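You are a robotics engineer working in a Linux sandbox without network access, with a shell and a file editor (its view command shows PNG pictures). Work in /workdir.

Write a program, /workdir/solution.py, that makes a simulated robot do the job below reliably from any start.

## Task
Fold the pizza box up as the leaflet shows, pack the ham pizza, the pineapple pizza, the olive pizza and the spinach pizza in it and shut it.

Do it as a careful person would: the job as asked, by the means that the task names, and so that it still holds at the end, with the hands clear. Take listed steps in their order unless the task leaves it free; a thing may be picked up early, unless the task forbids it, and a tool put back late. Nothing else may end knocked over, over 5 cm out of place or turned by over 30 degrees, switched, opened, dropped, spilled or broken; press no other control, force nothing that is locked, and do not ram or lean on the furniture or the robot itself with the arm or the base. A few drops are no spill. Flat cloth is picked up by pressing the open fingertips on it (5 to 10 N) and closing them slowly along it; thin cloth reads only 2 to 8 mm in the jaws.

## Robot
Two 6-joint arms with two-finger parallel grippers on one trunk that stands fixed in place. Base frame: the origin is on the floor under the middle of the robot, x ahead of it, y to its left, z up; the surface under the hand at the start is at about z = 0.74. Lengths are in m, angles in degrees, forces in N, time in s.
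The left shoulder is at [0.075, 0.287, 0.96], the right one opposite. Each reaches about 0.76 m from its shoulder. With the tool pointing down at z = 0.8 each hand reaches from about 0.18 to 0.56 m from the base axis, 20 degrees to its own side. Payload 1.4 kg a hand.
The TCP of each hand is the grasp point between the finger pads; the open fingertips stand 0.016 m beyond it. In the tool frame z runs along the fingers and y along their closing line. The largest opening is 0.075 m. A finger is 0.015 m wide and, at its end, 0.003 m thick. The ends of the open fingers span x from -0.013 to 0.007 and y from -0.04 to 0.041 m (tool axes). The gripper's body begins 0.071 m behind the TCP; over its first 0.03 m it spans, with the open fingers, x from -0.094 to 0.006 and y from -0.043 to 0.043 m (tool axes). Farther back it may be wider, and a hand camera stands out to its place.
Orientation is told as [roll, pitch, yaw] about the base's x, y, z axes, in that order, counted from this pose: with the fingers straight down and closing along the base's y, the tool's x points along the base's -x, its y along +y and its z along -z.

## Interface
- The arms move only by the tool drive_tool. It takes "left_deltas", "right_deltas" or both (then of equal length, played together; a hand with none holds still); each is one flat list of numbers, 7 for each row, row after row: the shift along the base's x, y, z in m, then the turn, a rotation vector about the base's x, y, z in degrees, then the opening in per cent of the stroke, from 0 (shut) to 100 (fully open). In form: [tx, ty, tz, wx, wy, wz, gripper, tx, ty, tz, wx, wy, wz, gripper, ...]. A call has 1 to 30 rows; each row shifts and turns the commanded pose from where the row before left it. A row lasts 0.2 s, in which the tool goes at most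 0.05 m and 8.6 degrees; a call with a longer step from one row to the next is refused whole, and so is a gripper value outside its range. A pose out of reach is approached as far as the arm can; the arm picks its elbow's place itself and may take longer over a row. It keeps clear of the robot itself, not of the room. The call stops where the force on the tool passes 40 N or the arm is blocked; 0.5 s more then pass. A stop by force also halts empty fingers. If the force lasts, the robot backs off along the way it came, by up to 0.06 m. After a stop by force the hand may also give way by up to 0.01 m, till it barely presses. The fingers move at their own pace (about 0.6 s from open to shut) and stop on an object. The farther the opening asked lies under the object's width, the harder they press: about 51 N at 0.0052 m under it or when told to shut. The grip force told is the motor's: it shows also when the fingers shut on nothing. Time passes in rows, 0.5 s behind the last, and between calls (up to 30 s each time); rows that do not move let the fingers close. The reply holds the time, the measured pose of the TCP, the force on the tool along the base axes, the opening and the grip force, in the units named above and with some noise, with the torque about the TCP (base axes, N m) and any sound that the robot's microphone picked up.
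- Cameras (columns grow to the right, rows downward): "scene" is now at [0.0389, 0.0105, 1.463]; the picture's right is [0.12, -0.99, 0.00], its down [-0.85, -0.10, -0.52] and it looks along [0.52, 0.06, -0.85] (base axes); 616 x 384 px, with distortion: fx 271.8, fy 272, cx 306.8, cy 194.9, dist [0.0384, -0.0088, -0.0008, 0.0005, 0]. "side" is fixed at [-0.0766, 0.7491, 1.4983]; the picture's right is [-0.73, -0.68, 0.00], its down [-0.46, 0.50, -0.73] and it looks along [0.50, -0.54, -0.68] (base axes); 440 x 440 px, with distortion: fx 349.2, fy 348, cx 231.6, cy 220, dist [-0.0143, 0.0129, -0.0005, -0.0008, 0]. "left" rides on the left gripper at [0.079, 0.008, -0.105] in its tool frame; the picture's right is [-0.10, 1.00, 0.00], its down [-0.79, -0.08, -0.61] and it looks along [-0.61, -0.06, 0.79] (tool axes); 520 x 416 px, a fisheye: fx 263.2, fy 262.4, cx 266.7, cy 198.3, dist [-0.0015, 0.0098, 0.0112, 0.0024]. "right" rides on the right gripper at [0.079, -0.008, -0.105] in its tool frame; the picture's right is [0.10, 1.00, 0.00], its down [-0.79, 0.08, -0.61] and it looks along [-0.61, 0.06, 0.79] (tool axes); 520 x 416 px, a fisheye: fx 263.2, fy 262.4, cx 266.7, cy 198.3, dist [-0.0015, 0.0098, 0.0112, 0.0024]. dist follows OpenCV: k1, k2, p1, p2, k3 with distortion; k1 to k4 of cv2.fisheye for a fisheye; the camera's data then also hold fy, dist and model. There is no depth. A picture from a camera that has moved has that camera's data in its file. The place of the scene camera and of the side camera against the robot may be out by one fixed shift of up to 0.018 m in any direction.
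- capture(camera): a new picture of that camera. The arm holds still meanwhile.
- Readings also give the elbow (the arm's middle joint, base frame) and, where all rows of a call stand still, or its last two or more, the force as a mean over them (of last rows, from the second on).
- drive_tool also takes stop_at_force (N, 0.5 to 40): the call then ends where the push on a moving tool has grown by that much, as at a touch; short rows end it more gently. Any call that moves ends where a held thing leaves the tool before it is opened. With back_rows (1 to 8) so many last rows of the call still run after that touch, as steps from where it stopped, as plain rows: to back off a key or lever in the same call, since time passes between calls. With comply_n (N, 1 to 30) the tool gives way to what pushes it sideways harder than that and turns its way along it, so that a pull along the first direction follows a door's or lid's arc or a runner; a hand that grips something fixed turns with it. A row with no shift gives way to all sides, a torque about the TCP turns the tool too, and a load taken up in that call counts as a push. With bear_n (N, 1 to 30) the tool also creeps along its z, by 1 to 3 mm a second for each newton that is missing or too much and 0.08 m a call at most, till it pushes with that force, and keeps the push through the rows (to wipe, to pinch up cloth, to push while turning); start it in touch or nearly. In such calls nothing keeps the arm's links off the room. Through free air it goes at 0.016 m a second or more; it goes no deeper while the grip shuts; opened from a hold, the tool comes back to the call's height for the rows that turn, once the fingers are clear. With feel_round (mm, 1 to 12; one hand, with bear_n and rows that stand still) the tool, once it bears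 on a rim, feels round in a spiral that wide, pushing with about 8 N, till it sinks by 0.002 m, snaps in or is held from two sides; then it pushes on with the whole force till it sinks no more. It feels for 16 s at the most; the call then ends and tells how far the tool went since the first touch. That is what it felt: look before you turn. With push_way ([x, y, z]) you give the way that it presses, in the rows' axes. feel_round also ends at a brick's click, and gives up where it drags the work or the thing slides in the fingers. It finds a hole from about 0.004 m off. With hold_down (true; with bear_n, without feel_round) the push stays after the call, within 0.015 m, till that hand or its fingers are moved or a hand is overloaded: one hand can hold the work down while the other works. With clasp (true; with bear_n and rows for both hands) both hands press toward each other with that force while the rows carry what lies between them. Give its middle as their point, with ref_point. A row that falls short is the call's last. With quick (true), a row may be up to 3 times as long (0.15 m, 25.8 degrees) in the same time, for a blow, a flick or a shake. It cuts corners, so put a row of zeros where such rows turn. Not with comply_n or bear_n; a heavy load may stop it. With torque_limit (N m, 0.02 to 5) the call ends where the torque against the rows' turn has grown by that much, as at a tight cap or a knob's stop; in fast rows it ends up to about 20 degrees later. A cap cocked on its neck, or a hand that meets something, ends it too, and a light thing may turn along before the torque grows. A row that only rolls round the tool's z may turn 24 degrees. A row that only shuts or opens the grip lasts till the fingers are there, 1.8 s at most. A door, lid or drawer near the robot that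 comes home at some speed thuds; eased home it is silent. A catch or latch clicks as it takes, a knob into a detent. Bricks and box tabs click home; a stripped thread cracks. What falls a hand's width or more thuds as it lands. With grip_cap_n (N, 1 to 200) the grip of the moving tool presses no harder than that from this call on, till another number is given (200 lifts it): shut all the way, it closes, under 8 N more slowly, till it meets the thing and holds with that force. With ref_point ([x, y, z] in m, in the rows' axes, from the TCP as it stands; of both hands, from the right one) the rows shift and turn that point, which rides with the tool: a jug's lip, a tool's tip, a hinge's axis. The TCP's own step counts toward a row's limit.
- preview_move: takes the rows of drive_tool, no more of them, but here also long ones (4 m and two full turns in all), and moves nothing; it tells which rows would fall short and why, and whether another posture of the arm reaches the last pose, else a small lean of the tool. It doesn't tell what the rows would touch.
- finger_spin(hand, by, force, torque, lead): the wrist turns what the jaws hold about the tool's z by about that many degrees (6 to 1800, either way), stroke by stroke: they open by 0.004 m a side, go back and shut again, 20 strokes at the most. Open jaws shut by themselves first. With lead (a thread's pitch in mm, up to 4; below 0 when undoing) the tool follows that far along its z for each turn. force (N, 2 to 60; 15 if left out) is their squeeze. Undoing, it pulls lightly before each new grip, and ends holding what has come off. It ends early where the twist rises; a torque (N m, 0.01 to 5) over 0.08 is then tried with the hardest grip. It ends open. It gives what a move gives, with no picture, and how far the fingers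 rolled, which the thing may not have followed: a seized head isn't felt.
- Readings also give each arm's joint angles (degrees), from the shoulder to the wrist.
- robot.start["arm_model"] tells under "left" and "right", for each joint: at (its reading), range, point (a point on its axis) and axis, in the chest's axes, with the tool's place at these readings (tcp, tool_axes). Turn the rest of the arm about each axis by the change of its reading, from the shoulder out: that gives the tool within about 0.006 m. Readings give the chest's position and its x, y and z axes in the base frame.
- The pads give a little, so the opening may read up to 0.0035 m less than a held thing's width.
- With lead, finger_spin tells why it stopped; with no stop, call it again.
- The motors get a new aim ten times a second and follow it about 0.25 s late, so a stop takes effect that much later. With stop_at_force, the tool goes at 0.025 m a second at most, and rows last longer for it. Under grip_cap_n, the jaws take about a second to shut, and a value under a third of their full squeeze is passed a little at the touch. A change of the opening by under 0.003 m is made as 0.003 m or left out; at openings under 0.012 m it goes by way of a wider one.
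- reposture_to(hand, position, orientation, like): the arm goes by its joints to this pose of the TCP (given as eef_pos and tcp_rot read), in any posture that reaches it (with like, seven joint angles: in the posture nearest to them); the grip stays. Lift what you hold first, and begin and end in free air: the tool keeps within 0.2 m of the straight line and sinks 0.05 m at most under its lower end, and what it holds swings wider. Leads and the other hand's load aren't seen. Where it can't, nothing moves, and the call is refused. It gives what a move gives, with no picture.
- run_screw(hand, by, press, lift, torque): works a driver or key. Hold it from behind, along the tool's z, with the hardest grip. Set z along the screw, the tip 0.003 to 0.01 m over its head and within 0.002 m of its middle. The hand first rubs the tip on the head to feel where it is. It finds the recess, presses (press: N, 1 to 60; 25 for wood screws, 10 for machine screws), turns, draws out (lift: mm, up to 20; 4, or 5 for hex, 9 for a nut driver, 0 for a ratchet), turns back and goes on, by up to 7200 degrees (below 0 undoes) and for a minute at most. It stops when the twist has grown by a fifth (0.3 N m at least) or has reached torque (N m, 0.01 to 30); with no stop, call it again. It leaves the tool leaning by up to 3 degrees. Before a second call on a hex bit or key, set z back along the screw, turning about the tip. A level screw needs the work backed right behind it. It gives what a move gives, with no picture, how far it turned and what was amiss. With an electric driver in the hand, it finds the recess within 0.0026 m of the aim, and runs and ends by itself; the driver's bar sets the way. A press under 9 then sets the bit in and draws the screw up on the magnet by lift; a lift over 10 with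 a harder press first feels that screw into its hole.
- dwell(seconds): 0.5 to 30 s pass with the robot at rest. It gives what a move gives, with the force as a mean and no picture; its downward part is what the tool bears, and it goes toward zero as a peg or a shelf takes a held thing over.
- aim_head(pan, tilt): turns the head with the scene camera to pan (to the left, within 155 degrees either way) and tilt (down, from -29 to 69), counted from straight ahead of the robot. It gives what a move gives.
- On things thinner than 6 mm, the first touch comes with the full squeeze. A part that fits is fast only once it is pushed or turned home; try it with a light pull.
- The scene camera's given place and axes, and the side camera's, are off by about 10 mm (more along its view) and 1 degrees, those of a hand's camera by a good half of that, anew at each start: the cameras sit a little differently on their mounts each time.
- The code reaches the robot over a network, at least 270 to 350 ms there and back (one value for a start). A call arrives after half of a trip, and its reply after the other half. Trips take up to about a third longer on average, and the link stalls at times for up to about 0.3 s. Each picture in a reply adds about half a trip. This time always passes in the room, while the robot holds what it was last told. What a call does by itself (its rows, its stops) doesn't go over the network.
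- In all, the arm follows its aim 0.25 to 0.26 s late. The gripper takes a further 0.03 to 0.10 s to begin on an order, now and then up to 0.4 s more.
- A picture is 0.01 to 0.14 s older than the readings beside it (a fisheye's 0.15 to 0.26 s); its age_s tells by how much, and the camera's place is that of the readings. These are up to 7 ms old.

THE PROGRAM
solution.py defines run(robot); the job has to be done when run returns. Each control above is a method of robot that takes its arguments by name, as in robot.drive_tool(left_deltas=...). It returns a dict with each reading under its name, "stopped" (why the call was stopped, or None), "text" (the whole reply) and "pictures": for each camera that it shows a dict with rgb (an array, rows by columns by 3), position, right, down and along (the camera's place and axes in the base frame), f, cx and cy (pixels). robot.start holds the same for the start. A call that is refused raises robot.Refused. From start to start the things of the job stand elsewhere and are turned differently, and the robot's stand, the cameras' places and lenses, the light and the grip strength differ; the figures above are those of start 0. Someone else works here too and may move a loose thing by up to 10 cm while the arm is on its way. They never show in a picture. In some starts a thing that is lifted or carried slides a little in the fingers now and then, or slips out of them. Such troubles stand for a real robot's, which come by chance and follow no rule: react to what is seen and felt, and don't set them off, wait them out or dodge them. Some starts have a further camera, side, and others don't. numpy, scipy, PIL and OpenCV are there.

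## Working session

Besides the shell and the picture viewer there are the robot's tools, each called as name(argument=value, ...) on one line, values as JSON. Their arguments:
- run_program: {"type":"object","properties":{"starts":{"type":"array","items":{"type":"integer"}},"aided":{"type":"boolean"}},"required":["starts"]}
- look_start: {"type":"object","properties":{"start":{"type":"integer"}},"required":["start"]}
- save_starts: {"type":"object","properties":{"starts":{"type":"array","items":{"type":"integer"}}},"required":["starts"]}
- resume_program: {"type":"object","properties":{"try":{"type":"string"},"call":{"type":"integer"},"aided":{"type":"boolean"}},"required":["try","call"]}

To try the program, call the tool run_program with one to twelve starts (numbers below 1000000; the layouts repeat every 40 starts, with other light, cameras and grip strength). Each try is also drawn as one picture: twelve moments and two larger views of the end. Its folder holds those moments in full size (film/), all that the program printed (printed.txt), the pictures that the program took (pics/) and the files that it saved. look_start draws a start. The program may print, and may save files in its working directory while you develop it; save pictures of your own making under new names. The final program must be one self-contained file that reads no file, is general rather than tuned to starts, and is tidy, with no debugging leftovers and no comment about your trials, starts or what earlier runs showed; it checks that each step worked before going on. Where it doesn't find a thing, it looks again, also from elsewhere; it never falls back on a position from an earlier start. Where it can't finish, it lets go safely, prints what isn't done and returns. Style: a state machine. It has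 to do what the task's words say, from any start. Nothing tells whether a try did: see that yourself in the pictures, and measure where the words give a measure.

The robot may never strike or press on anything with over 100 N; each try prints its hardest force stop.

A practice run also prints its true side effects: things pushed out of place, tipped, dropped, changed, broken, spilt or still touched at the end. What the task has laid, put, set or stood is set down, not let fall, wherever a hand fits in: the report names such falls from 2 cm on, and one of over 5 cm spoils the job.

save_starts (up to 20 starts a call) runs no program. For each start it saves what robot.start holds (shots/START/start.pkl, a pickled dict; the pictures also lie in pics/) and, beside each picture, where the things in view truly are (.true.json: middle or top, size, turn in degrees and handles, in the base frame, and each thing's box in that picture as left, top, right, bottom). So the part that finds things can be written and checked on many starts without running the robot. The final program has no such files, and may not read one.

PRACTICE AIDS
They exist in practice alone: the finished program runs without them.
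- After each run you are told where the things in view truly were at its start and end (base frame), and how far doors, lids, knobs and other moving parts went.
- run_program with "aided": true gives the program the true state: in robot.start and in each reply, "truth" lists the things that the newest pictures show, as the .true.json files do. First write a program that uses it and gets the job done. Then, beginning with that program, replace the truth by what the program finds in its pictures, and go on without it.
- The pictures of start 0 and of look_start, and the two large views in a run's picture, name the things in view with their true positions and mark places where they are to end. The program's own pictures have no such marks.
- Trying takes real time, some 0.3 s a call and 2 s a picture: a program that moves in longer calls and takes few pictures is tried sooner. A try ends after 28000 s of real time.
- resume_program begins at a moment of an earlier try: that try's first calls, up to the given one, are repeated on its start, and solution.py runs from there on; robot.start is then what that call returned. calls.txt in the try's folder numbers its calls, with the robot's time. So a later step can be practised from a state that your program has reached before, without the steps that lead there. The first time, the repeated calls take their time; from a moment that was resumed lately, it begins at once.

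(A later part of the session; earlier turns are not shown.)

```bash
cd /workdir && cat fin/f_moves.py
```

```text
# ---------------------------------------------------------------- the moves, in the box frame

LEFT, RIGHT, FRONT, BACK = 1, -1, -1, 1
WALL, FLAT = 48.0, 6.0
SIDE_NAMES, END_NAMES = {LEFT: 'left', RIGHT: 'right'}, {FRONT: 'front', BACK: 'back'}
ACROSS = yaw(-90)


def press(place, turn, force):
    """Shut fingers come along their axis and hold the floor down."""
    down = Pose(vec(*place, CARD), turn, speed=40)
    return [down.free(90 * turn[:, 2]), down.free(10 * turn[:, 2], hold=0.2), down, down.but(push=-force * UP, hold=0.2)]


@dataclass
class Flap:
    """A panel that one hand folds: one finger holds the card down inside the crease, the other rolls the panel over."""
    panel: str
    hinge: np.ndarray
    out: np.ndarray
    width: float
    turn: np.ndarray
    goal: float
    deepest: float = 31.0
    force: float = 23.0

    def pose(self, inset, roll, gap, load=1.0, z=CARD, share=0.0, **more):
        turn, inner = lean(self.out, roll) @ self.turn, -np.sign(self.turn[:, 1] @ self.out)
        place = self.hinge - inset * self.out + z * UP - inner * share * gap * turn[:, 1]
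        return Pose(place, turn, gap, inner * (1 - 2 * share), -load * self.force * (UP + 0.15 * self.out), **more)

    def views(self):
        """From one side alone, the panel's edge looks the same at two angles."""
        return [Pose(self.hinge + offset * self.out + 95 * UP, self.turn, OPEN) for offset in (-62, 18)]

    def inset(self, angle):
        return min(18, 64 - self.width) if angle < FLAT else min(self.deepest, 69 - self.width * cos(angle))

    def approach(self, angle):
        inset = self.inset(angle) - 5 * (angle >= FLAT)
        above = self.pose(inset, 2, OPEN, 0, 22 + self.width * sin(angle), hold=0.2)
        return [above.free(30 * UP), above, self.pose(inset, 2, OPEN, 0, 8, speed=80)]

    def levelled(self, roll):
        return self.pose(self.inset(0), roll, min(self.inset(0) + self.width + 9, OPEN), share=0.3, hold=0.2)

    def lift(self, roll):
        """The edge of the flat panel is pinched against the grip of the pressing finger, and lifted."""
        inset = self.inset(0)
        return [self.pose(inset, roll, inset + self.width - 1, share=0.3, grip=True, cap=16, hold=0.6),
                self.pose(inset, -28, inset + self.width - 5, grip=True, cap=16), *self.leave(inset)]

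    def push(self, angle):
        """The slanting panel is pushed over; once it goes far over, it is held there for the card to yield."""
        inset = self.inset(angle)
        moves = [self.pose(inset, 0, OPEN, 0, 0, speed=60), self.pose(inset, 0, OPEN, 0.9, hold=0.2),
                 self.pose(inset, 0, inset + 30, 0.9, cap=12, hold=0.6), self.pose(inset, -19, 0.45 * inset + 33, cap=12, hold=0.2)]
        if inset <= 26:
            return [*moves, self.pose(inset, -40, 0.4 * inset + 30, cap=12, hold=0.4), *self.leave(inset)]
        return [*moves, self.pose(inset, -34, 0.4 * inset + 21, cap=16, hold=0.4),
                self.pose(inset, np.interp(inset, (32, 42), (-42, -50)), 20, grip=True, cap=np.interp(inset, (32, 42), (20, 26)), hold=11),
                self.pose(inset, -38, 48, 0.6), *self.leave(inset)]

    def leave(self, inset):
        return [self.pose(inset, -20, 70, 0.2), self.pose(inset, -3, OPEN, 0, 12), self.pose(inset, 0, OPEN, 0, 80)]

    def needs(self):
        return {'left': [*self.views(), self.levelled(3), self.lift(3)[1], *self.push(90)[1:6:4]]}


def side_walls(side):
    return [Flap(f'{SIDE_NAMES[side]} side', vec(u, 94 * side, 0), vec(0, side, 0), WALL, pitch(slant), 85, deepest=42)
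            for u, slant in ((-10, 0), (-10, -12), (15, 8), (-30, -20))]


def wings(side):
    return [Flap(f'{SIDE_NAMES[side]} wing', vec(u, 90.5 * side, 0), vec(0, side, 0), 39.5, pitch(slant), 86)
            for u, slant in ((228, 0), (225, -12), (222, -22))]


def inner_walls():
    return [Flap('inner wall', vec(-144.5, 18, 0), vec(-1, 0, 0), 46.5, ACROSS @ pitch(slant), 82, deepest=28) for slant in (0, -12)]


def lid_flaps():
    return [Flap('flap', vec(305, 0, 0), vec(1, 0, 0), 40.5, ACROSS @ pitch(slant), 70, force=17) for slant in (-15, -25, 0)]


@dataclass
class Ear:
    """An ear is swept in by the shut fingers, then pinched toward its side wall, while the other hand holds the floor."""
    side: int
    end: int

    def __post_init__(self):
        self.hand, self.helper = HANDS[::self.side]
        self.panel = f'{self.hand} {END_NAMES[self.end]} ear'
        self.goal = 82 if self.end == FRONT else 88

    def ways(self, angle):
        """Along the ear, and the way that it turns."""
        return vec(self.end * cos(angle), -self.side * sin(angle), 0), vec(-self.end * sin(angle), -self.side * cos(angle), 0)

    def holder(self):
        return press((0, -35 * self.side), lean((0, -self.side), 25), 13)

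    def views(self):
        return [Pose(vec(95 * self.end + u, v * self.side, 105), lean((0, self.side), 12), OPEN) for u, v in ((45, 30), (0, 80))]

    def swept(self, angle, load=1.0, **more):
        tilt, slant, twist = (25, -5, 0) if self.end == BACK else (10, -22, 97) if self.side == LEFT else (25, -5, 160)
        along, ahead = self.ways(angle)
        place = vec(86 * self.end, 94 * self.side, np.interp(angle, (35, 80), (10, 16))) + 38 * along - 6 * ahead
        push = load * np.interp(angle, (-10, 20, 150), (0, 1, 3.5)) * ahead
        return Pose(place, lean((0, self.side), tilt) @ pitch(slant) @ yaw(twist), push=push, speed=80, **more)

    def sweep(self):
        moves = [*map(self.swept, (-35, 0, 25, 50, 65, 80)), self.swept(95, hold=1.6), self.swept(75, 0.5), self.swept(55, 0), self.swept(30, 0)]
        return [moves[0].free(70 * UP), *moves, moves[-1].free(60 * UP)]

    def pinched(self, angle, load=1.0, **more):
        """The inner finger's nearest corner lies on the ear, and the outer finger backs the side wall."""
        tilt, slant = {(LEFT, BACK): (3, -10), (LEFT, FRONT): (3, 0), (RIGHT, BACK): (12, -25), (RIGHT, FRONT): (12, -10)}[self.side, self.end]
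        turn, z = lean((0, self.side), tilt) @ pitch(slant), np.interp(angle, (50, 100), (30, 34))
        corners = []
        for x, flare in ((5, 0), (-5, -0.84)):
            for face in (0, -self.side):
                corner, edge = turn @ DOWN @ vec(x, 3 * face, 0), turn @ DOWN @ vec(flare, 0.305 * face, -1)
                corners += [corner, corner + edge * (WALL - z - corner[2]) / edge[2]]
        along, ahead = self.ways(angle)
        depths = np.array(corners) @ ahead
        contact = np.average(corners, 0, np.exp(depths / 1.5))
        place = vec(86 * self.end, 94 * self.side, z) + (41 - contact @ along) * along - (CARD / 2 + depths.max()) * ahead
        gap = (95.5 + np.interp(angle, (110, 130), (10, -1)) - self.side * place[1]) / cos(tilt)
        push = vec(-self.end * load * np.interp(angle, (60, 100, 150), (0, 2.5, 1.5)), 0, 0)
        return Pose(place, turn, gap, -self.side, push, speed=60, **more)

    def pinch(self, extra=0):
        moves = [*map(self.pinched, (28, 60, 85, 110, 130)), self.pinched((143 if self.end == FRONT else 157) + extra, hold=10),
                 self.pinched(125, 0.5), self.pinched(110, 0.5), self.pinched(90, 0), self.pinched(70, 0)]
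        return [moves[0].free(45 * UP), *moves, moves[-1].free(50 * UP)]

    def needs(self):
        return {self.hand: [*self.views(), *map(self.swept, (-35, 50, 95)), *map(self.pinched, (28, 143))], self.helper: self.holder()[::3]}


class FrontWall:
    """With the inner wall standing, the front wall is a hook: it is lifted, raised against the ears and rolled over them."""
    MIDDLE, RIDGE = 12, -85.5

    @staticmethod
    def turn(tilt, slant=-20):
        return lean((-1, 0), tilt) @ ACROSS @ pitch(slant)

    def holder(self):
        return press((5, -40), lean((0, -1), 30), 16)

    def view(self):
        return Pose(vec(-125, self.MIDDLE, 105), self.turn(0), OPEN)

    def lifted(self, angle, load=0.0, **more):
        """The standing inner wall is pinched, with the front wall at an angle."""
        along, ahead = vec(-cos(angle), 0, sin(angle)), vec(sin(angle), 0, cos(angle))
        place = vec(-89, self.MIDDLE, CARD / 2) + 55.5 * along + 25 * ahead
        return Pose(place, self.turn(-angle), CARD, push=load * ahead, speed=60, grip=True, cap=15, **more)

    def lift(self):
        return [self.lifted(0).free(55 * UP, gap=40), self.lifted(0).free(0, gap=40, hold=0.2), self.lifted(0, hold=0.8),
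                self.lifted(15, 1.5), self.lifted(30, 1.5), self.lifted(46, 1.5, hold=1.6), self.lifted(21), self.lifted(21).free(0, gap=30),
                Pose(vec(-163, self.MIDDLE, 30), self.turn(0), OPEN, -1)]

    def raised(self, angle, load=1.0):
        """The near finger's face bears the hook's corner."""
        tilt, overlap = np.interp(angle, (20, 65, 84), (14, 32, 45)), np.interp(angle, (20, 60, 84), (14, 20, 24))
        corner = vec(-88 - 56 * cos(angle) - 1.5 * sin(angle), self.MIDDLE, 1.5 + 55 * sin(angle))
        along = vec(sin(tilt), 0, -cos(tilt)) if tilt < 90 - angle else vec(cos(angle), 0, -sin(angle))
        push = load * np.interp(angle, (20, 50, 84), (3, 4, 5)) * vec(sin(angle), 0, 0.5 * cos(angle))
        return Pose(corner + overlap * along, self.turn(tilt), OPEN, -1, push, speed=60)

    def roll(self):
        """The near finger keeps the front wall up, and the far one presses the inner wall over and down."""
        steps = [(30, 45, 75, 5, 0), (30, 45, 50, 4, 0), (30, 40, 43, 4, 2), (29, 33, 37, 3, 3), (28, 24, 30, 3, 4), (26, 16, 24, 3, 3), (24, 8, 17, 2, 2), (22, 0, 10, 2, 0)]
        return [Pose(vec(-92, self.MIDDLE, z), self.turn(tilt), gap, -1, vec(ahead, 0, -down), speed=60, cap=30, hold=0.4) for z, tilt, gap, ahead, down in steps]

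    def straddle(self, v, z, gap, force=0.0, slant=-20, **more):
        return Pose(vec(self.RIDGE, v, z), self.turn(0, slant), gap, push=-force * UP, speed=50, **more)

    def slide(self):
        return [self.straddle(self.MIDDLE, 22, 20, hold=0.2), self.straddle(self.MIDDLE, 10, 20, 3), self.straddle(48, 10, 22, 0, -15), self.straddle(48, CARD, 22, 8, -15, hold=0.4)]

    def lock(self, force):
        """The palm's edge presses the ridge down while the jaws bring the tabs over their slots."""
        palm = Pose(vec(self.RIDGE, -65, 54), self.turn(0, 23), 12, push=-20 * UP, spot=PALM_EDGE, speed=50)
        return [self.straddle(48, CARD, 14, 10, -15), self.straddle(48, CARD, 14, 10, 15), palm,
                palm.but(push=-force * UP, hold=0.6), palm.but(push=-force * UP, grip=True, cap=5, hold=1.4)]

    def needs(self):
        return {'left': [self.view(), self.lifted(46), self.raised(20), self.roll()[0], self.slide()[-1], self.lock(32)[-1]], 'right': self.holder()[::3]}


def on_lid(wall, lid, along, off, v=0.0):
    """A point along the lid and off its inner face, and the way that the lid turns."""
    ahead = vec(-sin(wall + lid), 0, cos(wall + lid))
    return vec(89 + WALL * cos(wall) + along * cos(wall + lid), v, CARD / 2 + WALL * sin(wall) + along * sin(wall + lid)) + off * ahead, ahead


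class BackWall:
    """The back wall is raised with the lid, which is held by its left wing."""

    def holder(self):
        return press((-40, -45), lean((-1, 0), 8) @ yaw(90) @ pitch(-27), 13)

    def view(self):
        return Pose(vec(200, 40, 200), pitch(-20), OPEN)

    def held(self, angle, load=0.0, off=18, **more):
        place, ahead = on_lid(min(angle, 90), max(angle - 90, 0), 108, off, 90.5)
        return Pose(place, pitch(np.interp(angle, (0, 100), (-12, -72))), CARD, push=load * ahead, speed=100, grip=True, cap=12, **more)

    def bend(self):
        return [self.held(0, off=85).free(0, gap=40), self.held(0).free(0, gap=40, hold=0.2), self.held(0, hold=0.8),
                *(self.held(angle, 1.2) for angle in (15, 30, 45, 60, 75, 90)), self.held(100, 1.2, hold=10),
                self.held(85), self.held(70), self.held(55, hold=0.2), self.held(55).free(0, gap=30), self.held(55, off=80).free(0, gap=30)]

    def needs(self):
        return {'left': [self.held(angle) for angle in (0, 30, 60, 100)], 'right': self.holder()[::3]}


@dataclass
class Lid:
    """The far finger hooks the lid's end and draws it over; then the near finger tucks the flap in."""
    slant: float
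    wall: float
    lid: float

    def hooked(self, wall, load=1.0):
        corner, ahead = on_lid(wall, self.lid, 168, -2)
        return Pose(corner - 18 * UP, FrontWall.turn(0, self.slant), OPEN, 1, load * ahead, speed=100)

    def pressed(self, angle, tilt=0, gap=OPEN, force=1.5, hold=0.0):
        place, ahead = on_lid(90, angle - 90, np.interp(angle, (90, 130), (148, 120)), -3)
        return Pose(place, FrontWall.turn(tilt, self.slant), gap, 1, force * ahead, speed=80, hold=hold)

    def view(self):
        return self.hooked(self.wall).free(vec(0, 0, 75))

    def draw(self):
        hook = self.hooked(self.wall)
        moves = [hook.free(vec(20, 0, 45)), hook.free(vec(20, 0, 0)), hook, *(self.hooked(wall) for wall in (60, 75) if wall > self.wall + 5)]
        return moves + [self.pressed(angle) for angle in (100, 115) if angle > max(self.wall, 75) + self.lid + 10] + [self.pressed(130, hold=0.2)]

    def tuck(self):
        return [self.pressed(140, 5), self.pressed(150, 10, hold=0.2), self.pressed(158, 19, 64), self.pressed(160, 19, 56, hold=0.4),
                self.pressed(168, 23, 54, hold=0.4), self.pressed(172, 18, 54, hold=0.4), self.pressed(173, 14, 62), self.pressed(175, 5, hold=0.4),
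                self.pressed(180, force=4, hold=0.4), self.pressed(180, force=8, hold=8)]

    def needs(self):
        return {'left': self.draw()[1:] + self.tuck()[3:6]}


@dataclass
class Slot:
    """A pizza's place in the box, and how the hand is turned to set it down there."""
    u: float
    v: float
    twist: float
    slant: float

    def pose(self):
        return holding_pizza(vec(self.u, self.v, CARD), self.twist, self.slant)

    def needs(self):
        return {'right': [self.pose().but(gap=62), self.pose().free(100 * UP, gap=OPEN)]}


def holding_pizza(foot, twist, slant):
    return Pose(foot + 6 * UP, yaw(twist) @ pitch(slant), 2 * PIZZA_RADIUS - 8, spot=PADS, grip=True, cap=4.5)


def wall_grips():
    """Ways to take the box by its left side wall."""
    return [Pose(vec(u, 94, 28), pitch(slant), CARD, grip=True, cap=20, speed=90) for u, slant in ((35, -5), (35, -20), (0, -20), (-35, -22), (45, 10))]
```

```bash
cd /workdir && cat fin/g_worker.py
```

```text
# ---------------------------------------------------------------- acting, looking and planning

ENOUGH, PLENTY = 8.0, 20.0
PLACINGS = np.array(list(product(range(200, 461, 20), range(20, 341, 20), range(-30, 31, 10))), float)
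CAMERA_VIEWS = {
    'left': [((40, 30, 150), ACROSS @ pitch(8)), ((20, 0, 115), yaw(-45)), ((0, 0, 115), lean((0, -1), 30)), ((90, 0, 120), pitch(-10)),
             ((0, -20, 120), yaw(75) @ pitch(-5)), ((0, 0, 115), lean((0, 1), 30)), ((90, 0, 115), pitch(-25) @ ACROSS),
             ((-20, 0, 120), ACROSS @ pitch(-12)), ((0, -50, 130), pitch(-10))],
    'right': [((0, -70, 150), yaw(90) @ pitch(-5)), ((0, -50, 115), yaw(55) @ pitch(-15)), ((10, -50, 115), lean((0, -1), 25) @ pitch(-5)),
              ((-30, -60, 120), lean((0, -1), 25) @ yaw(125)), ((40, -80, 130), yaw(35) @ pitch(-24)), ((30, -30, 120), yaw(80) @ pitch(-25))]}


class Setback(Exception):
    """A step has failed; the hands are to be freed before it is tried again."""


def table_frames(placings):
    return np.c_[placings[:, :2], np.full(len(placings), TABLE)], Rotation.from_rotvec(np.outer(placings[:, 2], UP), degrees=True).as_matrix()


class Worker:
    """The robot with what it knows of the table."""

    def __init__(self, robot):
        self.robot, self.belief = robot, Belief()
        self.arms = {name: Arm(name, robot.start, self.belief) for name in HANDS}
        self.left, self.right = self.arms.values()
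        self.things, self.clicks = {}, 0

    def other(self, arm):
        return self.right if arm is self.left else self.left

    def send(self, arm, rows, cap):
        """One call of drive_tool; gives what cut it short, if anything did."""
        reply = self.robot.drive_tool(**{arm.name + '_deltas': rows.ravel().tolist()}, grip_cap_n=float(cap))
        for each in self.arms.values():
            each.read(reply)
        self.clicks += sum(line.count('click') for line in reply['text'].splitlines() if line.startswith('heard'))
        return reply['stopped'] or next((line for line in reply['text'].splitlines() if 'out of reach' in line), None)

    def drive(self, arm, aims, cap):
        """Card that leaves the jaws stops a call and slackens both arms; the move then goes on."""
        rows, owners = arm.rows(aims)
        for first in range(0, len(rows), 30):
            trouble = self.send(arm, rows[first:first + 30], cap)
            if trouble:
                for each in self.arms.values():
                    each.sent = each.measured
                if 'held thing' not in trouble:
                    raise Setback(trouble)
                helper = self.other(arm)
                if helper.want.push.any():
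                    self.drive(helper, [helper.last_aim], helper.want.cap)
                row = min(first + int(re.search(r'row (\d+)', trouble)[1]), len(rows))
                return self.drive(arm, aims[owners[row - 1]:], cap)

    def do(self, arm, poses, frame=None):
        """Go straight from pose to pose."""
        frame = frame or self.belief.frame()
        for cap, group in groupby(poses, lambda pose: pose.cap):
            self.drive(arm, [aim for pose in group for aim in arm.toward(pose.within(frame))], cap)

    def travel(self, arm, pose, frame=None):
        """Go through the air to a pose."""
        helper = self.other(arm)
        body = block(helper.chain.forward(helper.joints)[:2], (-94, -45, -215), (104, 45, -60))
        solids = [*self.things.values(), body, block(ON_TABLE, (-999, -999, -999), (999, 999, 0)), *self.box_solids() * bool(self.things)]
        self.drive(arm, arm.route(pose.within(frame or self.belief.frame()), solids), pose.cap)

    def perform(self, arm, poses, frame=None):
        """Travel to the first pose, take out the arm's lag at the second, and go on through the others."""
        self.travel(arm, poses[0], frame)
        self.do(arm, [poses[1].but(hold=max(poses[1].hold, 0.4))], frame)
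        arm.correct(1.5)
        self.do(arm, poses[2:], frame)

    def let_go(self, arm):
        """Stop pushing and draw the hand back along its fingers."""
        self.do(arm, [arm.want.free(0), arm.want.free(95 * arm.want.turn[:, 2])], IN_ROOM)

    def park(self, arm):
        rest = Pose(vec(240, 460 * arm.side, 240), gap=OPEN)
        if np.linalg.norm(arm.place() - rest.within(ON_TABLE).place) > 50:
            self.travel(arm, rest, ON_TABLE)

    def picture(self, arm=None, view=None, frame=None):
        """A picture from a hand at rest or from the head, with its camera put where it is believed to be."""
        name = arm.name if arm else 'scene'
        if view:
            self.travel(arm, view.but(hold=0.2), frame)
        if arm:
            self.drive(arm, [arm.last_aim], arm.want.cap)
        picture = Picture(name, self.robot.capture(camera=name)['pictures'][name], arm)
        self.belief.place(picture)
        if arm:
            picture.shade_fingers(picture.project(picture.tips))
        return picture

    def study(self, pictures, panel=None, angles=(None,), moved=4):
        """Fit the box to pictures, trying each of the angles for one panel; tells whether they bear a fit out."""
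        self.belief.loosen(FOLDS, np.where(np.abs(self.belief.state[FOLDS]) > 8, 1.5, 0.3))
        for doubt in (moved, 22):
            self.belief.loosen(BOX, (doubt, doubt, doubt / 3))
            best = max((self.belief.explain(pictures, panel, angle) for angle in angles), key=lambda fit: fit.score)
            if best.share() > 0.5 and (panel is None or best.share(panel) > 0.45):
                self.belief.state, self.belief.spread = best.state, best.spread
                return best
        return None

    def look(self, arm, views, panel=None, angles=(None,), moved=4):
        """Find the box anew and measure a panel's angle, from other places if the first don't show it."""
        for shift in (0, vec(20, -15 * arm.side, 35)):
            if self.study([self.picture(arm, view.moved(shift)) for view in views], panel, angles, moved):
                return
        raise Setback(f'the {panel or "box"} is not where it should be')

    def calibrate(self, arm):
        """Learn the arm's offsets and its camera's mount from views of the box."""
        views = [Pose(vec(*place), turn, OPEN) for place, turn in CAMERA_VIEWS[arm.name]]
        rooms = [min(self.room({arm.name: [view]})[0], 25) for view in views]
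        pictures = [self.picture(arm, views[k]) for k in sorted(np.argsort(np.negative(rooms), kind='stable')[:len(views) * 2 // 3])]
        self.belief.sight_fingertips(pictures)
        if sum(self.study([picture], moved=0) is None for picture in pictures) > 1:
            raise Setback(f'the {arm.name} camera does not show the box')

    def box_solids(self, panels=NAMES):
        turns, shifts, _, _ = BLANK.pose(np.zeros(3), np.eye(3), self.belief.state[FOLDS])
        shapes = [BLANK.outlines[k] @ turns[k].T + shifts[k] for k in map(NAMES.index, panels)]
        return [block(self.belief.frame(), corners.min(0) - 99 * UP, corners.max(0)) for corners in shapes]

    def room(self, needs, placings=None, solids=()):
        """The room that the arms have for their poses, with the box where it is or at other placings."""
        frames = table_frames(self.belief.state[None, BOX] if placings is None else placings)
        return np.min([self.arms[hand].room_for(poses, frames, [*self.things.values(), *solids]) for hand, poses in needs.items()], 0)

    def box_room(self, placings):
        turns, shifts, _, _ = BLANK.pose(np.zeros(3), np.eye(3), self.belief.state[FOLDS])
        points = turned(turns[BLANK.panel], BLANK.points[:, 3]) + shifts[BLANK.panel]
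        origins, axes = table_frames(placings)
        return clearance(origins[:, None] + points @ np.swapaxes(axes, 1, 2), self.things.values())

    def best_placing(self, ways, later):
        """Where to take the box for the most room now and at the next steps: the room, the placing and the grip for it."""
        here = self.belief.state[BOX]
        free = np.min([self.box_room(here + share * (PLACINGS - here)) + slack for share, slack in ((0.25, 14), (0.5, 10), (0.75, 5), (1, 0))], 0)
        placings, free = PLACINGS[free > 0], free[free > 0]
        grips = wall_grips()
        lid = self.box_solids(('lid', 'left wing', 'flap'))
        handles = [np.minimum(self.room({'left': [grip]}, placings), self.room({'left': [grip]}, solids=lid)) + 6 for grip in grips]
        now, *then = (np.max([self.room(way.needs(), placings) for way in step], 0) for step in (ways, *later))
        room = np.min([now, free + 6, np.max(handles, 0)], 0)
        scores = np.minimum(room, PLENTY) + 2 * np.minimum(room - ENOUGH, 0) - np.abs(placings - here) @ (0.01, 0.01, 0.06)
        k = np.argmax(scores + sum(0.6 * np.clip(each, 0, 14) for each in then))
        return room[k], placings[k], grips[np.argmax(np.minimum(handles, PLENTY)[:, k])]

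    def arrange(self, ways, later=()):
        """The way to do a step that leaves the arms room; the box is moved first where none does."""
        room = max(self.room(way.needs())[0] for way in ways)
        if room < ENOUGH and self.belief['left side'] > 60:
            better, placing, grip = self.best_placing(ways, later)
            if better > room + 4:
                self.carry(placing, grip)
        return max(ways, key=lambda way: min(self.room(way.needs())[0], PLENTY))

    def carry(self, placing, grip):
        """Slide the box to another place by its left side wall."""
        view = grip.free(vec(0, -30, 85), gap=OPEN)
        self.park(self.right)
        self.look(self.left, [view])
        self.perform(self.left, [grip.free(55 * UP, gap=40), grip.free(0, gap=40), grip.but(hold=0.8)])
        self.do(self.left, [grip.but(hold=0.4), grip.free(0, gap=26), grip.free(65 * UP, gap=26)], table_frame(*placing))
        self.belief.reset(BOX, placing, 0)
        self.look(self.left, [view], moved=10)
```

```bash
cd /workdir && cat fin/a_base.py fin/b_box.py fin/c_vision.py
```

```text
"""Fold a pizza box from its flat blank, pack four pizzas in it and shut it.

Lengths are in mm, angles in degrees, forces in N. The box frame lies on the table under the middle
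of the box's floor, with u toward the lid, v to the left and z up.
"""
import re
from collections import Counter
from copy import deepcopy
from dataclasses import dataclass, field, replace
from enum import Enum
from itertools import groupby, product

import cv2
import numpy as np
from scipy.ndimage import gaussian_filter1d
from scipy.spatial.transform import Rotation

HANDS = ('left', 'right')
TABLE = 740.0
OPEN = 75.0
UP = np.array([0.0, 0.0, 1.0])
DOWN = np.diag([-1.0, 1.0, -1.0])
DEGREE = np.pi / 180


def sin(degrees):
    return np.sin(degrees * DEGREE)


def cos(degrees):
    return np.cos(degrees * DEGREE)


def vec(*parts):
    return np.array(parts, float)


def unit(vectors):
    return vectors / (np.linalg.norm(vectors, axis=-1, keepdims=True) + 1e-12)


def rotation(degrees):
    return cv2.Rodrigues(np.asarray(degrees, float) * DEGREE)[0]


def turned(matrices, vectors):
    return (matrices @ vectors[..., None])[..., 0]


def turn_of(matrices):
    """Rotation vectors, in degrees."""
    sine = (matrices - np.swapaxes(matrices, -1, -2))[..., (2, 0, 1), (1, 2, 0)] / 2
    angle = np.arctan2(np.linalg.norm(sine, axis=-1), (np.trace(matrices, axis1=-2, axis2=-1) - 1) / 2)
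    return unit(sine) * angle[..., None] / DEGREE


def yaw(degrees):
    return rotation((0, 0, degrees))


def pitch(degrees):
    return rotation((0, degrees, 0))


def lean(toward, degrees):
    """The turn that tips the upright toward a level direction."""
    return rotation(vec(-toward[1], toward[0], 0) * degrees)


def table_frame(x, y, heading):
    return vec(x, y, TABLE), yaw(heading)


# ---------------------------------------------------------------- the arms

JOINTS = [0, 1, 3, 4, 5, 6]
STIFFNESS = vec(80, 80, 80, 10, 10, 10) * 1000 * DEGREE ** 2
FRICTION = vec(0.15, 1.15, 0.87, 0.65, 0.7, 0.6)
SAG = vec(0, -0.05, -0.25, 0.05, 0, 0)


class Chain:
    """Kinematics of one arm, for one posture or for many at once."""

    def __init__(self, model, chest):
        self.rest = np.array(model['at'])[JOINTS]
        self.limits = np.array(model['range'], float)[JOINTS].T
        self.points = 1000 * (np.array(model['point'])[JOINTS] + chest)
        self.axes = unit(np.array(model['axis'])[JOINTS])
        self.spins = np.cross(np.eye(3), self.axes[:, None])
        self.tcp = 1000 * (np.array(model['tcp']) + chest)
        self.tool = Rotation.from_matrix(np.array(model['tool_axes']).T).as_matrix()

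    def forward(self, joints, point=np.zeros(3)):
        """Place of a point of the tool, the tool's axes, and how both move with each joint."""
        angles = (joints - self.rest)[..., None, None]
        steps = np.eye(3) + sin(angles) * self.spins + (1 - cos(angles)) * (self.spins @ self.spins)
        turn, shift = np.eye(3), np.zeros(3)
        points, axes = np.empty((2, *joints.shape, 3))
        for i in range(6):
            points[..., i, :], axes[..., i, :] = turn @ self.points[i] + shift, turn @ self.axes[i]
            turn = turn @ steps[..., i, :, :]
            shift = points[..., i, :] - turn @ self.points[i]
        tool = turn @ self.tool
        place = turn @ self.tcp + shift + turned(tool, point)
        rates = np.concatenate([np.cross(axes, place[..., None, :] - points) * DEGREE, axes], -1)
        return place, tool, np.swapaxes(rates, -1, -2)

    def inverse(self, place, tool, joints=None, point=np.zeros(3), limits=None):
        """Joint angles for a pose, found from a guess, and by how much they miss it."""
        if joints is None:
            way, sense = place - self.points[0], self.axes[0, 2]
            swing = sense * np.arctan2(way[..., 1], way[..., 0]) / DEGREE
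            roll = (swing + sense * np.arctan2(tool[..., 0, 1], tool[..., 1, 1]) / DEGREE + 180) % 360 - 180
            joints = np.stack(np.broadcast_arrays(swing, 30.0, 90.0, 60.0, 90.0, roll), -1)
        weight = vec(1, 1, 1, 1.75, 1.75, 1.75)
        for _ in range(16):
            at, axes, rates = self.forward(joints, point)
            error = np.concatenate([place - at, turn_of(tool @ np.swapaxes(axes, -1, -2))], -1) * weight
            if np.abs(error).max() < 0.05:
                break
            rates = np.swapaxes(rates * weight[:, None], -1, -2)
            step = np.linalg.solve(rates @ np.swapaxes(rates, -1, -2) + 0.01 * np.eye(6), rates @ error[..., None])[..., 0]
            joints = joints + step / np.maximum(np.abs(step).max(-1, keepdims=True) / 20, 1)
            if limits is not None:
                joints = np.clip(joints, *limits)
        return joints, np.linalg.norm(error, axis=-1)


# ---------------------------------------------------------------- the box

CARD = 3.0


def both_sides(name, parent, outline):
    mirrored = [(u, -v) for u, v in outline]
    return {'left ' + name: (parent.format('left'), outline), 'right ' + name: (parent.format('right'), mirrored)}


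# Each panel of the blank: the panel that it hangs on, and its outline, beginning with its hinge.
PANELS = {
    'floor': (None, [(-89, -94), (-89, 94), (89, 94), (89, -94)]),
    **both_sides('side', 'floor', [(-86, 94), (86, 94), (86, 142), (-86, 142)]),
    **both_sides('front ear', '{} side', [(-86, 140), (-86, 97), (-146, 97), (-146, 131), (-126, 140)]),
    **both_sides('back ear', '{} side', [(86, 140), (86, 97), (141, 97), (141, 131), (121, 140)]),
    'front wall': ('floor', [(-89, -95), (-89, 95), (-137, 95), (-137, -95)]),
    'wall top': ('front wall', [(-137, -91.5), (-137, 91.5), (-144.5, 91.5), (-144.5, -91.5)]),
    'inner wall': ('wall top', [(-144.5, -91), (-144.5, 91), (-191, 88), (-191, -88)]),
    'back wall': ('floor', [(89, -94.5), (89, 94.5), (137, 94.5), (137, -94.5)]),
    'lid': ('back wall', [(137, -90.5), (137, 90.5), (305, 90.5), (305, -90.5)]),
    **both_sides('wing', 'lid', [(297, 90.5), (143, 90.5), (152, 107), (168, 120), (186, 130), (283, 130)]),
    'flap': ('lid', [(305, -86.5), (305, 86.5), (345.5, 74), (345.5, -74)]),
}
NAMES = list(PANELS)
SLOTS = [((-82.7, 35), (-82.7, 68)), ((-82.7, -35), (-82.7, -68))]
CUT, INSIDE, OUTSIDE, SLOT = range(4)


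class Blank:
    """The panels as a hinged body, with the edges, creases and slots that pictures show of it."""

    def __init__(self):
        self.outlines = [np.array([(u, v, 0) for u, v in outline], float) for _, outline in PANELS.values()]
        self.parents = [NAMES.index(parent) if parent else 0 for parent, _ in PANELS.values()]
        self.outward = []
        for corners in self.outlines:
            normals = unit(np.cross(np.roll(corners, -1, 0) - corners, UP))
            self.outward.append(normals * np.sign(normals[0] @ (corners[0] - corners.mean(0))))
        self.carries = np.eye(len(NAMES), dtype=bool)
        for k in range(1, len(NAMES)):
            self.carries[k] |= self.carries[self.parents[k]]
        marks = [(0, SLOT, vec(*a, 0), vec(*b, 0), vec(1, 0, 0)) for a, b in SLOTS]
        for k, corners in enumerate(self.outlines[1:], 1):
            for i, (a, b) in enumerate(zip(corners, np.roll(corners, -1, 0))):
                pieces = round(np.linalg.norm(b - a) / 28)
                kinds = (INSIDE, OUTSIDE) if i == 0 else () if self.bears_hinge(k, (a + b) / 2) else (CUT,)
                cuts = np.linspace(a, b, pieces + 1)
                marks += [(k, kind, *ends, self.outward[k][i]) for kind in kinds for ends in zip(cuts, cuts[1:])]
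        self.panel, self.kind, starts, ends, self.across = map(np.array, zip(*marks))
        self.points = np.linspace(0.92 * starts + 0.08 * ends, 0.08 * starts + 0.92 * ends, 8, axis=1)

    def bears_hinge(self, k, point):
        return any(abs((point - self.outlines[j][0]) @ self.outward[j][0]) < 0.5
                   for j in range(1, len(NAMES)) if self.parents[j] == k)

    def pose(self, origin, axes, folds):
        """Turn and shift that take each panel from the blank to its place, and the hinges' points and axes."""
        turns, shifts, pivots, hinges = [axes], [origin + UP * CARD / 2], [], []
        for k in range(1, len(NAMES)):
            turn, shift = turns[self.parents[k]], shifts[self.parents[k]]
            hinge = np.cross(UP, self.outward[k][0])
            pivots.append(turn @ self.outlines[k][0] + shift)
            hinges.append(turn @ hinge)
            turns.append(turn @ rotation(hinge * folds[k - 1]))
            shifts.append(pivots[-1] - turns[-1] @ self.outlines[k][0])
        return np.array(turns), np.array(shifts), np.array(pivots), np.array(hinges)

    def crossings(self, turns, shifts, eye, points):
        """For each panel, the share of the way from the eye to each point at which it is met, or infinity."""
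        shares = []
        for turn, shift, corners, normals in zip(turns, shifts, self.outlines, self.outward):
            start, way = (eye - shift) @ turn, (points - eye) @ turn
            share = -start[2] / (way[..., 2] + 1e-9)
            inside = ((start + share[..., None] * way) @ normals.T < (corners * normals).sum(1) + 0.5).all(-1)
            shares.append(np.where(inside & (share > 0), share, np.inf))
        return np.array(shares)

    def marks(self, turns, shifts, eye):
        """Points along each mark, the way across it, whether the eye sees them, and how the mark looks."""
        turn, above = turns[self.panel], turns[np.array(self.parents)[self.panel], :, 2]
        points = np.einsum('mij,mkj->mki', turn, self.points) + shifts[self.panel, None]
        face, across, to_eye = turn[:, :, 2], np.einsum('mij,mj->mi', turn, self.across), eye - points.mean(1)
        bend = (face * above).sum(1)
        corner = (face + above) / np.maximum(1 + bend, 0.6)[:, None]
        near_face = face * (np.sign((face * to_eye).sum(1)) * ((across * to_eye).sum(1) < 0))[:, None]
        kind = self.kind[:, None]
        points += CARD / 2 * np.select([kind == CUT, kind == INSIDE, kind == OUTSIDE], [near_face, corner, -corner], 0.5 * face)[:, None]
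        shares = self.crossings(turns, shifts, eye, points)
        own = np.nonzero(self.kind == CUT)[0]
        shares[self.panel[own], own] = np.inf
        seen = shares.min(0) > 0.998
        seen[(self.kind == OUTSIDE) & (bend > 0.8) & (face[:, 2] > 0.5)] = False
        alone = np.isinf(self.crossings(turns, shifts, eye, points.mean(1) + 6 * across).min(0))
        on_wood = (self.kind == CUT) & alone & (np.abs(face[:, 2]) > 0.7)
        faint = (self.kind == INSIDE) & (bend > 0.9)
        return points, across, seen, on_wood, faint


BLANK = Blank()


# ---------------------------------------------------------------- pictures

PLATFORM = (165.0, 880.0)
FINGERTIPS = np.array([(6, -39.5, 16), (6, 39.5, 16)], float)
FINGER_SHADE = np.array([(-0.06, -0.03), (0.04, -0.05), (0.6, 0.6), (0.79, 0.75), (0.79, 2), (-0.6, 2), (-0.6, 0.92), (-0.06, 0.92)])


class Picture:
    """One picture with its lens, its light and its hue, which tells card from wood."""

    def __init__(self, name, data, arm=None):
        self.name, self.rgb = name, np.asarray(data['rgb'])
        self.fisheye, self.lens = data['model'] == 'fisheye', np.array(data['dist'], float)
        self.matrix = np.array([(data['f'], 0, data['cx']), (0, data['fy'], data['cy']), (0, 0, 1)], float)
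        self.eye = 1000 * np.array(data['position'])
        self.axes = Rotation.from_matrix(np.array([data['right'], data['down'], data['along']]).T).as_matrix()
        self.arm, self.joints = arm, arm and arm.read_joints
        tcp, tool = arm.chain.forward(self.joints)[:2] if arm else (np.zeros(3), np.eye(3))
        self.mount = (self.eye - tcp) @ tool, tool.T @ self.axes
        self.colour = np.log(cv2.GaussianBlur(self.rgb.astype(np.float32), (0, 0), 0.7) + 4)
        self.light, self.hue = self.colour.mean(2), self.colour @ np.float32([1, -1.35, 0.35])
        self.warmth = self.colour[..., 0] - self.colour[..., 2]
        self.clear = np.ones(self.light.shape, np.float32)

    def project(self, points):
        x, y, z = np.moveaxis((points - self.eye) @ self.axes, -1, 0)
        k = self.lens
        if self.fisheye:
            off = np.hypot(x, y) + 1e-9
            angle = np.minimum(np.arctan2(off, z), 1.6)
            scale = angle * np.polyval([*k[3::-1], 1], angle ** 2) / off
            flat = np.stack([x * scale, y * scale], -1)
        else:
            a, b = x / np.maximum(z, 1), y / np.maximum(z, 1)
            square = np.minimum(a * a + b * b, 3)
            scale = np.polyval([k[4], k[1], k[0], 1], square) + 2 * k[2] * b + 2 * k[3] * a
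            flat = np.stack([a * scale + k[3] * square, b * scale + k[2] * square], -1)
        return flat * self.matrix.diagonal()[:2] + self.matrix[:2, 2]

    def rates(self, points):
        """How far points move in the picture for each mm along x, y and z."""
        return np.swapaxes(self.project(points[:, None] + np.eye(3)) - self.project(points)[:, None], 1, 2)

    @staticmethod
    def sample(layer, pixels):
        flat = pixels.reshape(len(pixels), -1, 2).astype(np.float32)
        return cv2.remap(layer, flat, None, cv2.INTER_LINEAR).reshape(pixels.shape[:-1] + layer.shape[2:])

    def shade_fingers(self, tips):
        along = tips[1] - tips[0]
        down = vec(-along[1], along[0])
        self.clear[:] = 1
        for tip, outward in zip(tips, (-along, along)):
            cv2.fillPoly(self.clear, [np.int32(tip + FINGER_SHADE @ [outward, down])], 0)

    def fingertip(self, guess):
        """The top of the dark finger near a pixel, or None."""
        corner = np.int32(guess) - 32
        patch = np.exp(self.light[corner[1]:corner[1] + 64, corner[0]:corner[0] + 64])
        patch = cv2.resize(patch, None, fx=4, fy=4, interpolation=cv2.INTER_CUBIC)
        dark, bright = np.percentile(patch, [3, 70])
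        disc = cv2.getStructuringElement(cv2.MORPH_ELLIPSE, (13, 13))
        labels = cv2.connectedComponents(cv2.morphologyEx(np.uint8(patch < (dark + bright) / 2), cv2.MORPH_OPEN, disc))[1]
        rows, columns = np.nonzero(labels == np.bincount(labels[-1], minlength=2)[1:].argmax() + 1)
        if dark > 0.7 * bright or len(rows) == 0 or rows[0] == 0:
            return None
        return corner + vec(columns[rows < rows[0] + 12].mean() + 0.5, rows[0]) / 4 - 0.5

    def lines(self, pixels, normals, weights, scale, on_wood, faint, reach):
        """Offsets and strengths of the four best lines that run beside each mark."""
        steps = np.arange(-reach - 5, reach + 5.1, 0.5)
        grid = pixels[:, :, None] + steps[:, None] * normals[:, None, None]
        weights = weights[:, :, None] / weights.sum(1)[:, None, None]
        light, hue, clear = ((self.sample(layer, grid) * weights).sum(1) for layer in (self.light, self.hue, self.clear))

        def slope(profile, width, order):
            return gaussian_filter1d(profile, 2 * width, order=order) * (2 * width) ** order

        sharp = np.maximum(np.abs(slope(light, 1, 1)) / 0.03, slope(light, 1.2, 2) / 0.018)
        soft = np.where(scale[:, None] > 0.8, slope(light, 2.2, 2), slope(light, 1.3, 2)) / 0.007
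        wood = np.maximum(slope(hue, 1.5, 1), 0) / 0.008 + 0.4 * np.minimum(sharp, 2)
        response = np.select([faint[:, None], on_wood[:, None]], [soft, wood], sharp)
        usable = cv2.erode(np.uint8(clear > 0.99), np.ones((1, 11), np.uint8))[:, 10:-10] > 0
        before, here, after = response[:, 9:-11], response[:, 10:-10], response[:, 11:-9]
        peaks = np.where(usable & (here > before) & (here >= after), np.maximum(here, 0), 0)
        places = steps[10:-10] + 0.25 * (before - after) / np.minimum(before - 2 * here + after, -1e-6)
        best = np.argsort(-peaks)[:, :4]
        strength = peaks ** 2 / (1 + peaks ** 2)
        return np.take_along_axis(places, best, 1), np.take_along_axis(strength, best, 1), strength.sum(1) / (2 * reach)


def match(rows, offsets, strengths, noise, weights, mean, spread):
    """Beam search for the choice of lines that agrees best with one state; gives its score, mean and spread."""
    scores, means, spreads = np.zeros(1), mean[None], spread[None]
    for i in np.argsort(-strengths[:, 0] * weights):
        gain = spreads @ rows[i]
        variance = gain @ rows[i] + noise[i] ** 2
        misses = offsets[i] - (means @ rows[i])[:, None]
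        odds = strengths[i] * np.exp(-0.5 * misses ** 2 / variance[:, None]) / np.sqrt(2 * np.pi * variance[:, None])
        gains = np.log(np.c_[odds + 1e-9, np.full(len(odds), 0.4)])
        settled = variance < 3 * noise[i] ** 2
        gains[settled[:, None] & (gains < gains.max(1, keepdims=True))] = -np.inf
        totals = (scores[:, None] + weights[i] * gains).ravel()
        keep = np.argsort(-totals)[:60]
        keep = keep[totals[keep] > totals[keep[0]] - 12]
        old, line = np.divmod(keep, gains.shape[1])
        share = (line < odds.shape[1]) / variance[old]
        scores = totals[keep]
        means = means[old] + gain[old] * (share * misses[old, np.minimum(line, odds.shape[1] - 1)])[:, None]
        spreads = spreads[old] - share[:, None, None] * gain[old, :, None] * gain[old, None, :]
    return scores[0], means[0], spreads[0]


# ---------------------------------------------------------------- what is known

BOX, FOLDS, SHAKE = np.arange(3), np.arange(3, 17), np.arange(17, 23)
MOUNT = {'scene': np.arange(23, 29), 'left': np.arange(29, 35), 'right': np.arange(35, 41)}
OFFSET = {'left': np.arange(41, 47), 'right': np.arange(47, 53)}
DOUBT = vec(30, 30, 5, *[1] * 14, 1.5, 1.5, 1.5, 0.4, 0.4, 0.4, 15, 15, 18, 1.2, 1.2, 1.2,
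            *[5, 5, 7, 0.7, 0.7, 0.7] * 2, *[1, 1.5, 2, 2.5, 2, 2] * 2)


@dataclass
class Fit:
    score: float
    state: np.ndarray
    spread: np.ndarray
    found: np.ndarray
    sought: np.ndarray

    def share(self, *panels):
        """The share of the marks in view that were found, of these panels or of all."""
        chosen = [NAMES.index(name) for name in panels] or slice(None)
        return self.found[chosen].sum() / max(self.sought[chosen].sum(), 2.0)


class Belief:
    """Kalman filter over the box's place and folds, the cameras' mounts and the offsets of the joints."""

    def __init__(self):
        self.state, self.spread = np.zeros(len(DOUBT)), np.diag(DOUBT ** 2)

    def __getitem__(self, panel):
        return self.state[FOLDS[NAMES.index(panel) - 1]]

    def frame(self, state=None):
        return table_frame(*(self.state if state is None else state)[BOX])

    def reset(self, entries, values, doubt):
        self.state[entries] = values
        self.spread[entries], self.spread[:, entries] = 0, 0
        self.spread[entries, entries] = np.square(doubt)

    def expect(self, panel, angle, doubt):
        self.reset(FOLDS[[NAMES.index(panel) - 1]], angle, doubt)

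    def loosen(self, entries, doubt):
        self.spread[entries, entries] += np.square(doubt)

    def place(self, picture, state=None):
        """Put the camera where the state has it; gives, for each entry, the turn and shift of the view."""
        state = self.state if state is None else state
        turns, shifts = np.zeros((len(state), 3)), np.zeros((len(state), 3))
        mount, tcp, tool = MOUNT[picture.name], np.zeros(3), np.eye(3)
        if picture.arm:
            offset = OFFSET[picture.name]
            tcp, tool, rates = picture.arm.chain.forward(picture.joints + state[offset])
            tcp, tool = tcp + state[SHAKE[:3]], rotation(state[SHAKE[3:]]) @ tool
            turns[offset], turns[SHAKE[3:]] = rates[3:].T * DEGREE, np.eye(3) * DEGREE
            shifts[offset], shifts[SHAKE[:3]] = rates[:3].T, np.eye(3)
            shifts -= np.cross(turns, tcp)
        picture.eye = tcp + tool @ (picture.mount[0] + state[mount[:3]])
        picture.axes = tool @ rotation(state[mount[3:]]) @ picture.mount[1]
        turns[mount[3:]] = tool.T * DEGREE
        shifts[mount] = np.r_[tool.T, -np.cross(turns[mount[3:]], picture.eye)]
        picture.tips = tcp + FINGERTIPS @ tool.T
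        return -turns, -shifts

    def correct(self, rows, misses, noise):
        gain = np.linalg.solve(rows @ self.spread @ rows.T + noise ** 2 * np.eye(len(rows)), rows @ self.spread).T
        self.state = self.state + gain @ misses
        self.spread = self.spread - gain @ rows @ self.spread

    def sight_fingertips(self, pictures):
        """Learn how a hand's camera sits from where its pictures show the open fingertips."""
        picture, mount = pictures[0], MOUNT[pictures[0].name]
        self.place(picture)
        guesses = picture.project(picture.tips)
        seen = [[tip for tip in (each.fingertip(guess) for each in pictures) if tip is not None] for guess in guesses]
        if not all(seen):
            return False
        turns, shifts = self.place(picture)
        rows = np.zeros((2, 2, len(self.state)))
        for row, tip, rates in zip(rows, picture.tips, picture.rates(picture.tips)):
            row[:, mount] = rates @ (shifts[mount] + np.cross(turns[mount], tip)).T
        self.correct(rows.reshape(4, -1), np.ravel([np.median(tips, 0) for tips in seen] - guesses), 0.7)
        return True

    def measure(self, picture, state, reach):
        """The marks that a state puts in view: how they move with the state, and the lines beside them."""
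        turns, shifts = self.place(picture, state)
        origin, axes = self.frame(state)
        panel_turns, panel_shifts, pivots, hinges = BLANK.pose(origin, axes, state[FOLDS])
        turns[BOX[2]], turns[FOLDS] = UP * DEGREE, hinges * DEGREE
        shifts[BOX], shifts[FOLDS] = [(1, 0, 0), (0, 1, 0), np.cross(origin, UP) * DEGREE], np.cross(pivots, hinges) * DEGREE
        points, across, seen, on_wood, faint = BLANK.marks(panel_turns, panel_shifts, picture.eye)
        if picture.arm:
            picture.shade_fingers(picture.project(picture.tips))
        pixels = picture.project(points)
        rise = (PLATFORM[1] - points[..., 2]) / (picture.eye[2] - points[..., 2])
        seen &= (picture.sample(picture.clear, pixels) > 0.99) & (points[..., 0] + np.clip(rise, 0, 1) * (picture.eye[0] - points[..., 0]) > PLATFORM[0])
        along = pixels[:, -1] - pixels[:, 0]
        length = np.linalg.norm(along, axis=1) * seen.mean(1)
        use = (seen.sum(1) >= 4) & (length > 4)
        if use.sum() < 6:
            return None
        points, pixels, seen, length, along, panel = points[use], pixels[use], seen[use], length[use], unit(along[use]), BLANK.panel[use]
        middles = (points * seen[..., None]).sum(1) / seen.sum(1)[:, None]
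        normals = along[:, ::-1] * (1, -1)
        pulls = np.einsum('mi,mij->mj', normals, picture.rates(middles))
        outward = np.where((pulls * across[use]).sum(1) < 0, -1, 1)[:, None]
        normals, pulls = normals * outward, pulls * outward
        rows = pulls @ shifts.T + np.cross(middles, pulls) @ turns.T
        rows[:, FOLDS] *= BLANK.carries[panel, 1:]
        scale = np.linalg.norm(pulls, axis=1)
        offsets, strengths, clutter = picture.lines(pixels, normals, seen, scale, on_wood[use], faint[use], reach)
        apart = picture.project(middles) - picture.project(middles)[:, None]
        twins = (np.abs((apart * normals[:, None]).sum(2)) < 3) & (np.abs((apart * along[:, None]).sum(2)) < 0.6 * length[:, None]) & (np.abs(along @ along.T) > 0.9)
        weights = np.minimum(length / 14, 1) / np.maximum(twins.sum(1), 1)
        return panel, rows, offsets, strengths, np.hypot(0.5, 0.8 * scale), weights, clutter

    def fit(self, picture):
        """Take up the state that explains a picture best; gives the score and the marks found and sought."""
        state, reach = self.state, 8
        marks = self.measure(picture, state, reach)
        if marks:
            reach = int(np.clip(2.2 * np.sqrt(np.percentile(((marks[1] @ self.spread) * marks[1]).sum(1), 90)), 8, 36))
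        for reach in ([reach] if reach < 12 else [reach, 8]) + [8]:
            marks = self.measure(picture, state, reach)
            if not marks:
                return 0.0, np.zeros(len(NAMES)), np.zeros(len(NAMES))
            panel, rows, offsets, strengths, noise, weights, clutter = marks
            odds = strengths / (clutter[:, None] + 0.02)
            score, change, spread = match(rows, offsets, odds, noise, weights, self.state - state, self.spread)
            state = state + change
        self.state, self.spread = state, (spread + spread.T) / 2
        self.reset(SHAKE, 0, DOUBT[SHAKE])
        hits = (strengths * (np.abs(offsets - (rows @ change)[:, None]) < 2 * noise[:, None])).max(1)
        return score, *(np.bincount(panel, each, len(NAMES)) for each in (weights * np.minimum(hits / 0.5, 1), weights))

    def explain(self, pictures, panel=None, angle=None):
        """What would follow from pictures if a panel stood near an angle."""
        trial = deepcopy(self)
        if panel:
            trial.expect(panel, angle, 6)
        score, found, sought = map(sum, zip(*map(trial.fit, pictures)))
        return Fit(score, trial.state, trial.spread, found, sought)
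```

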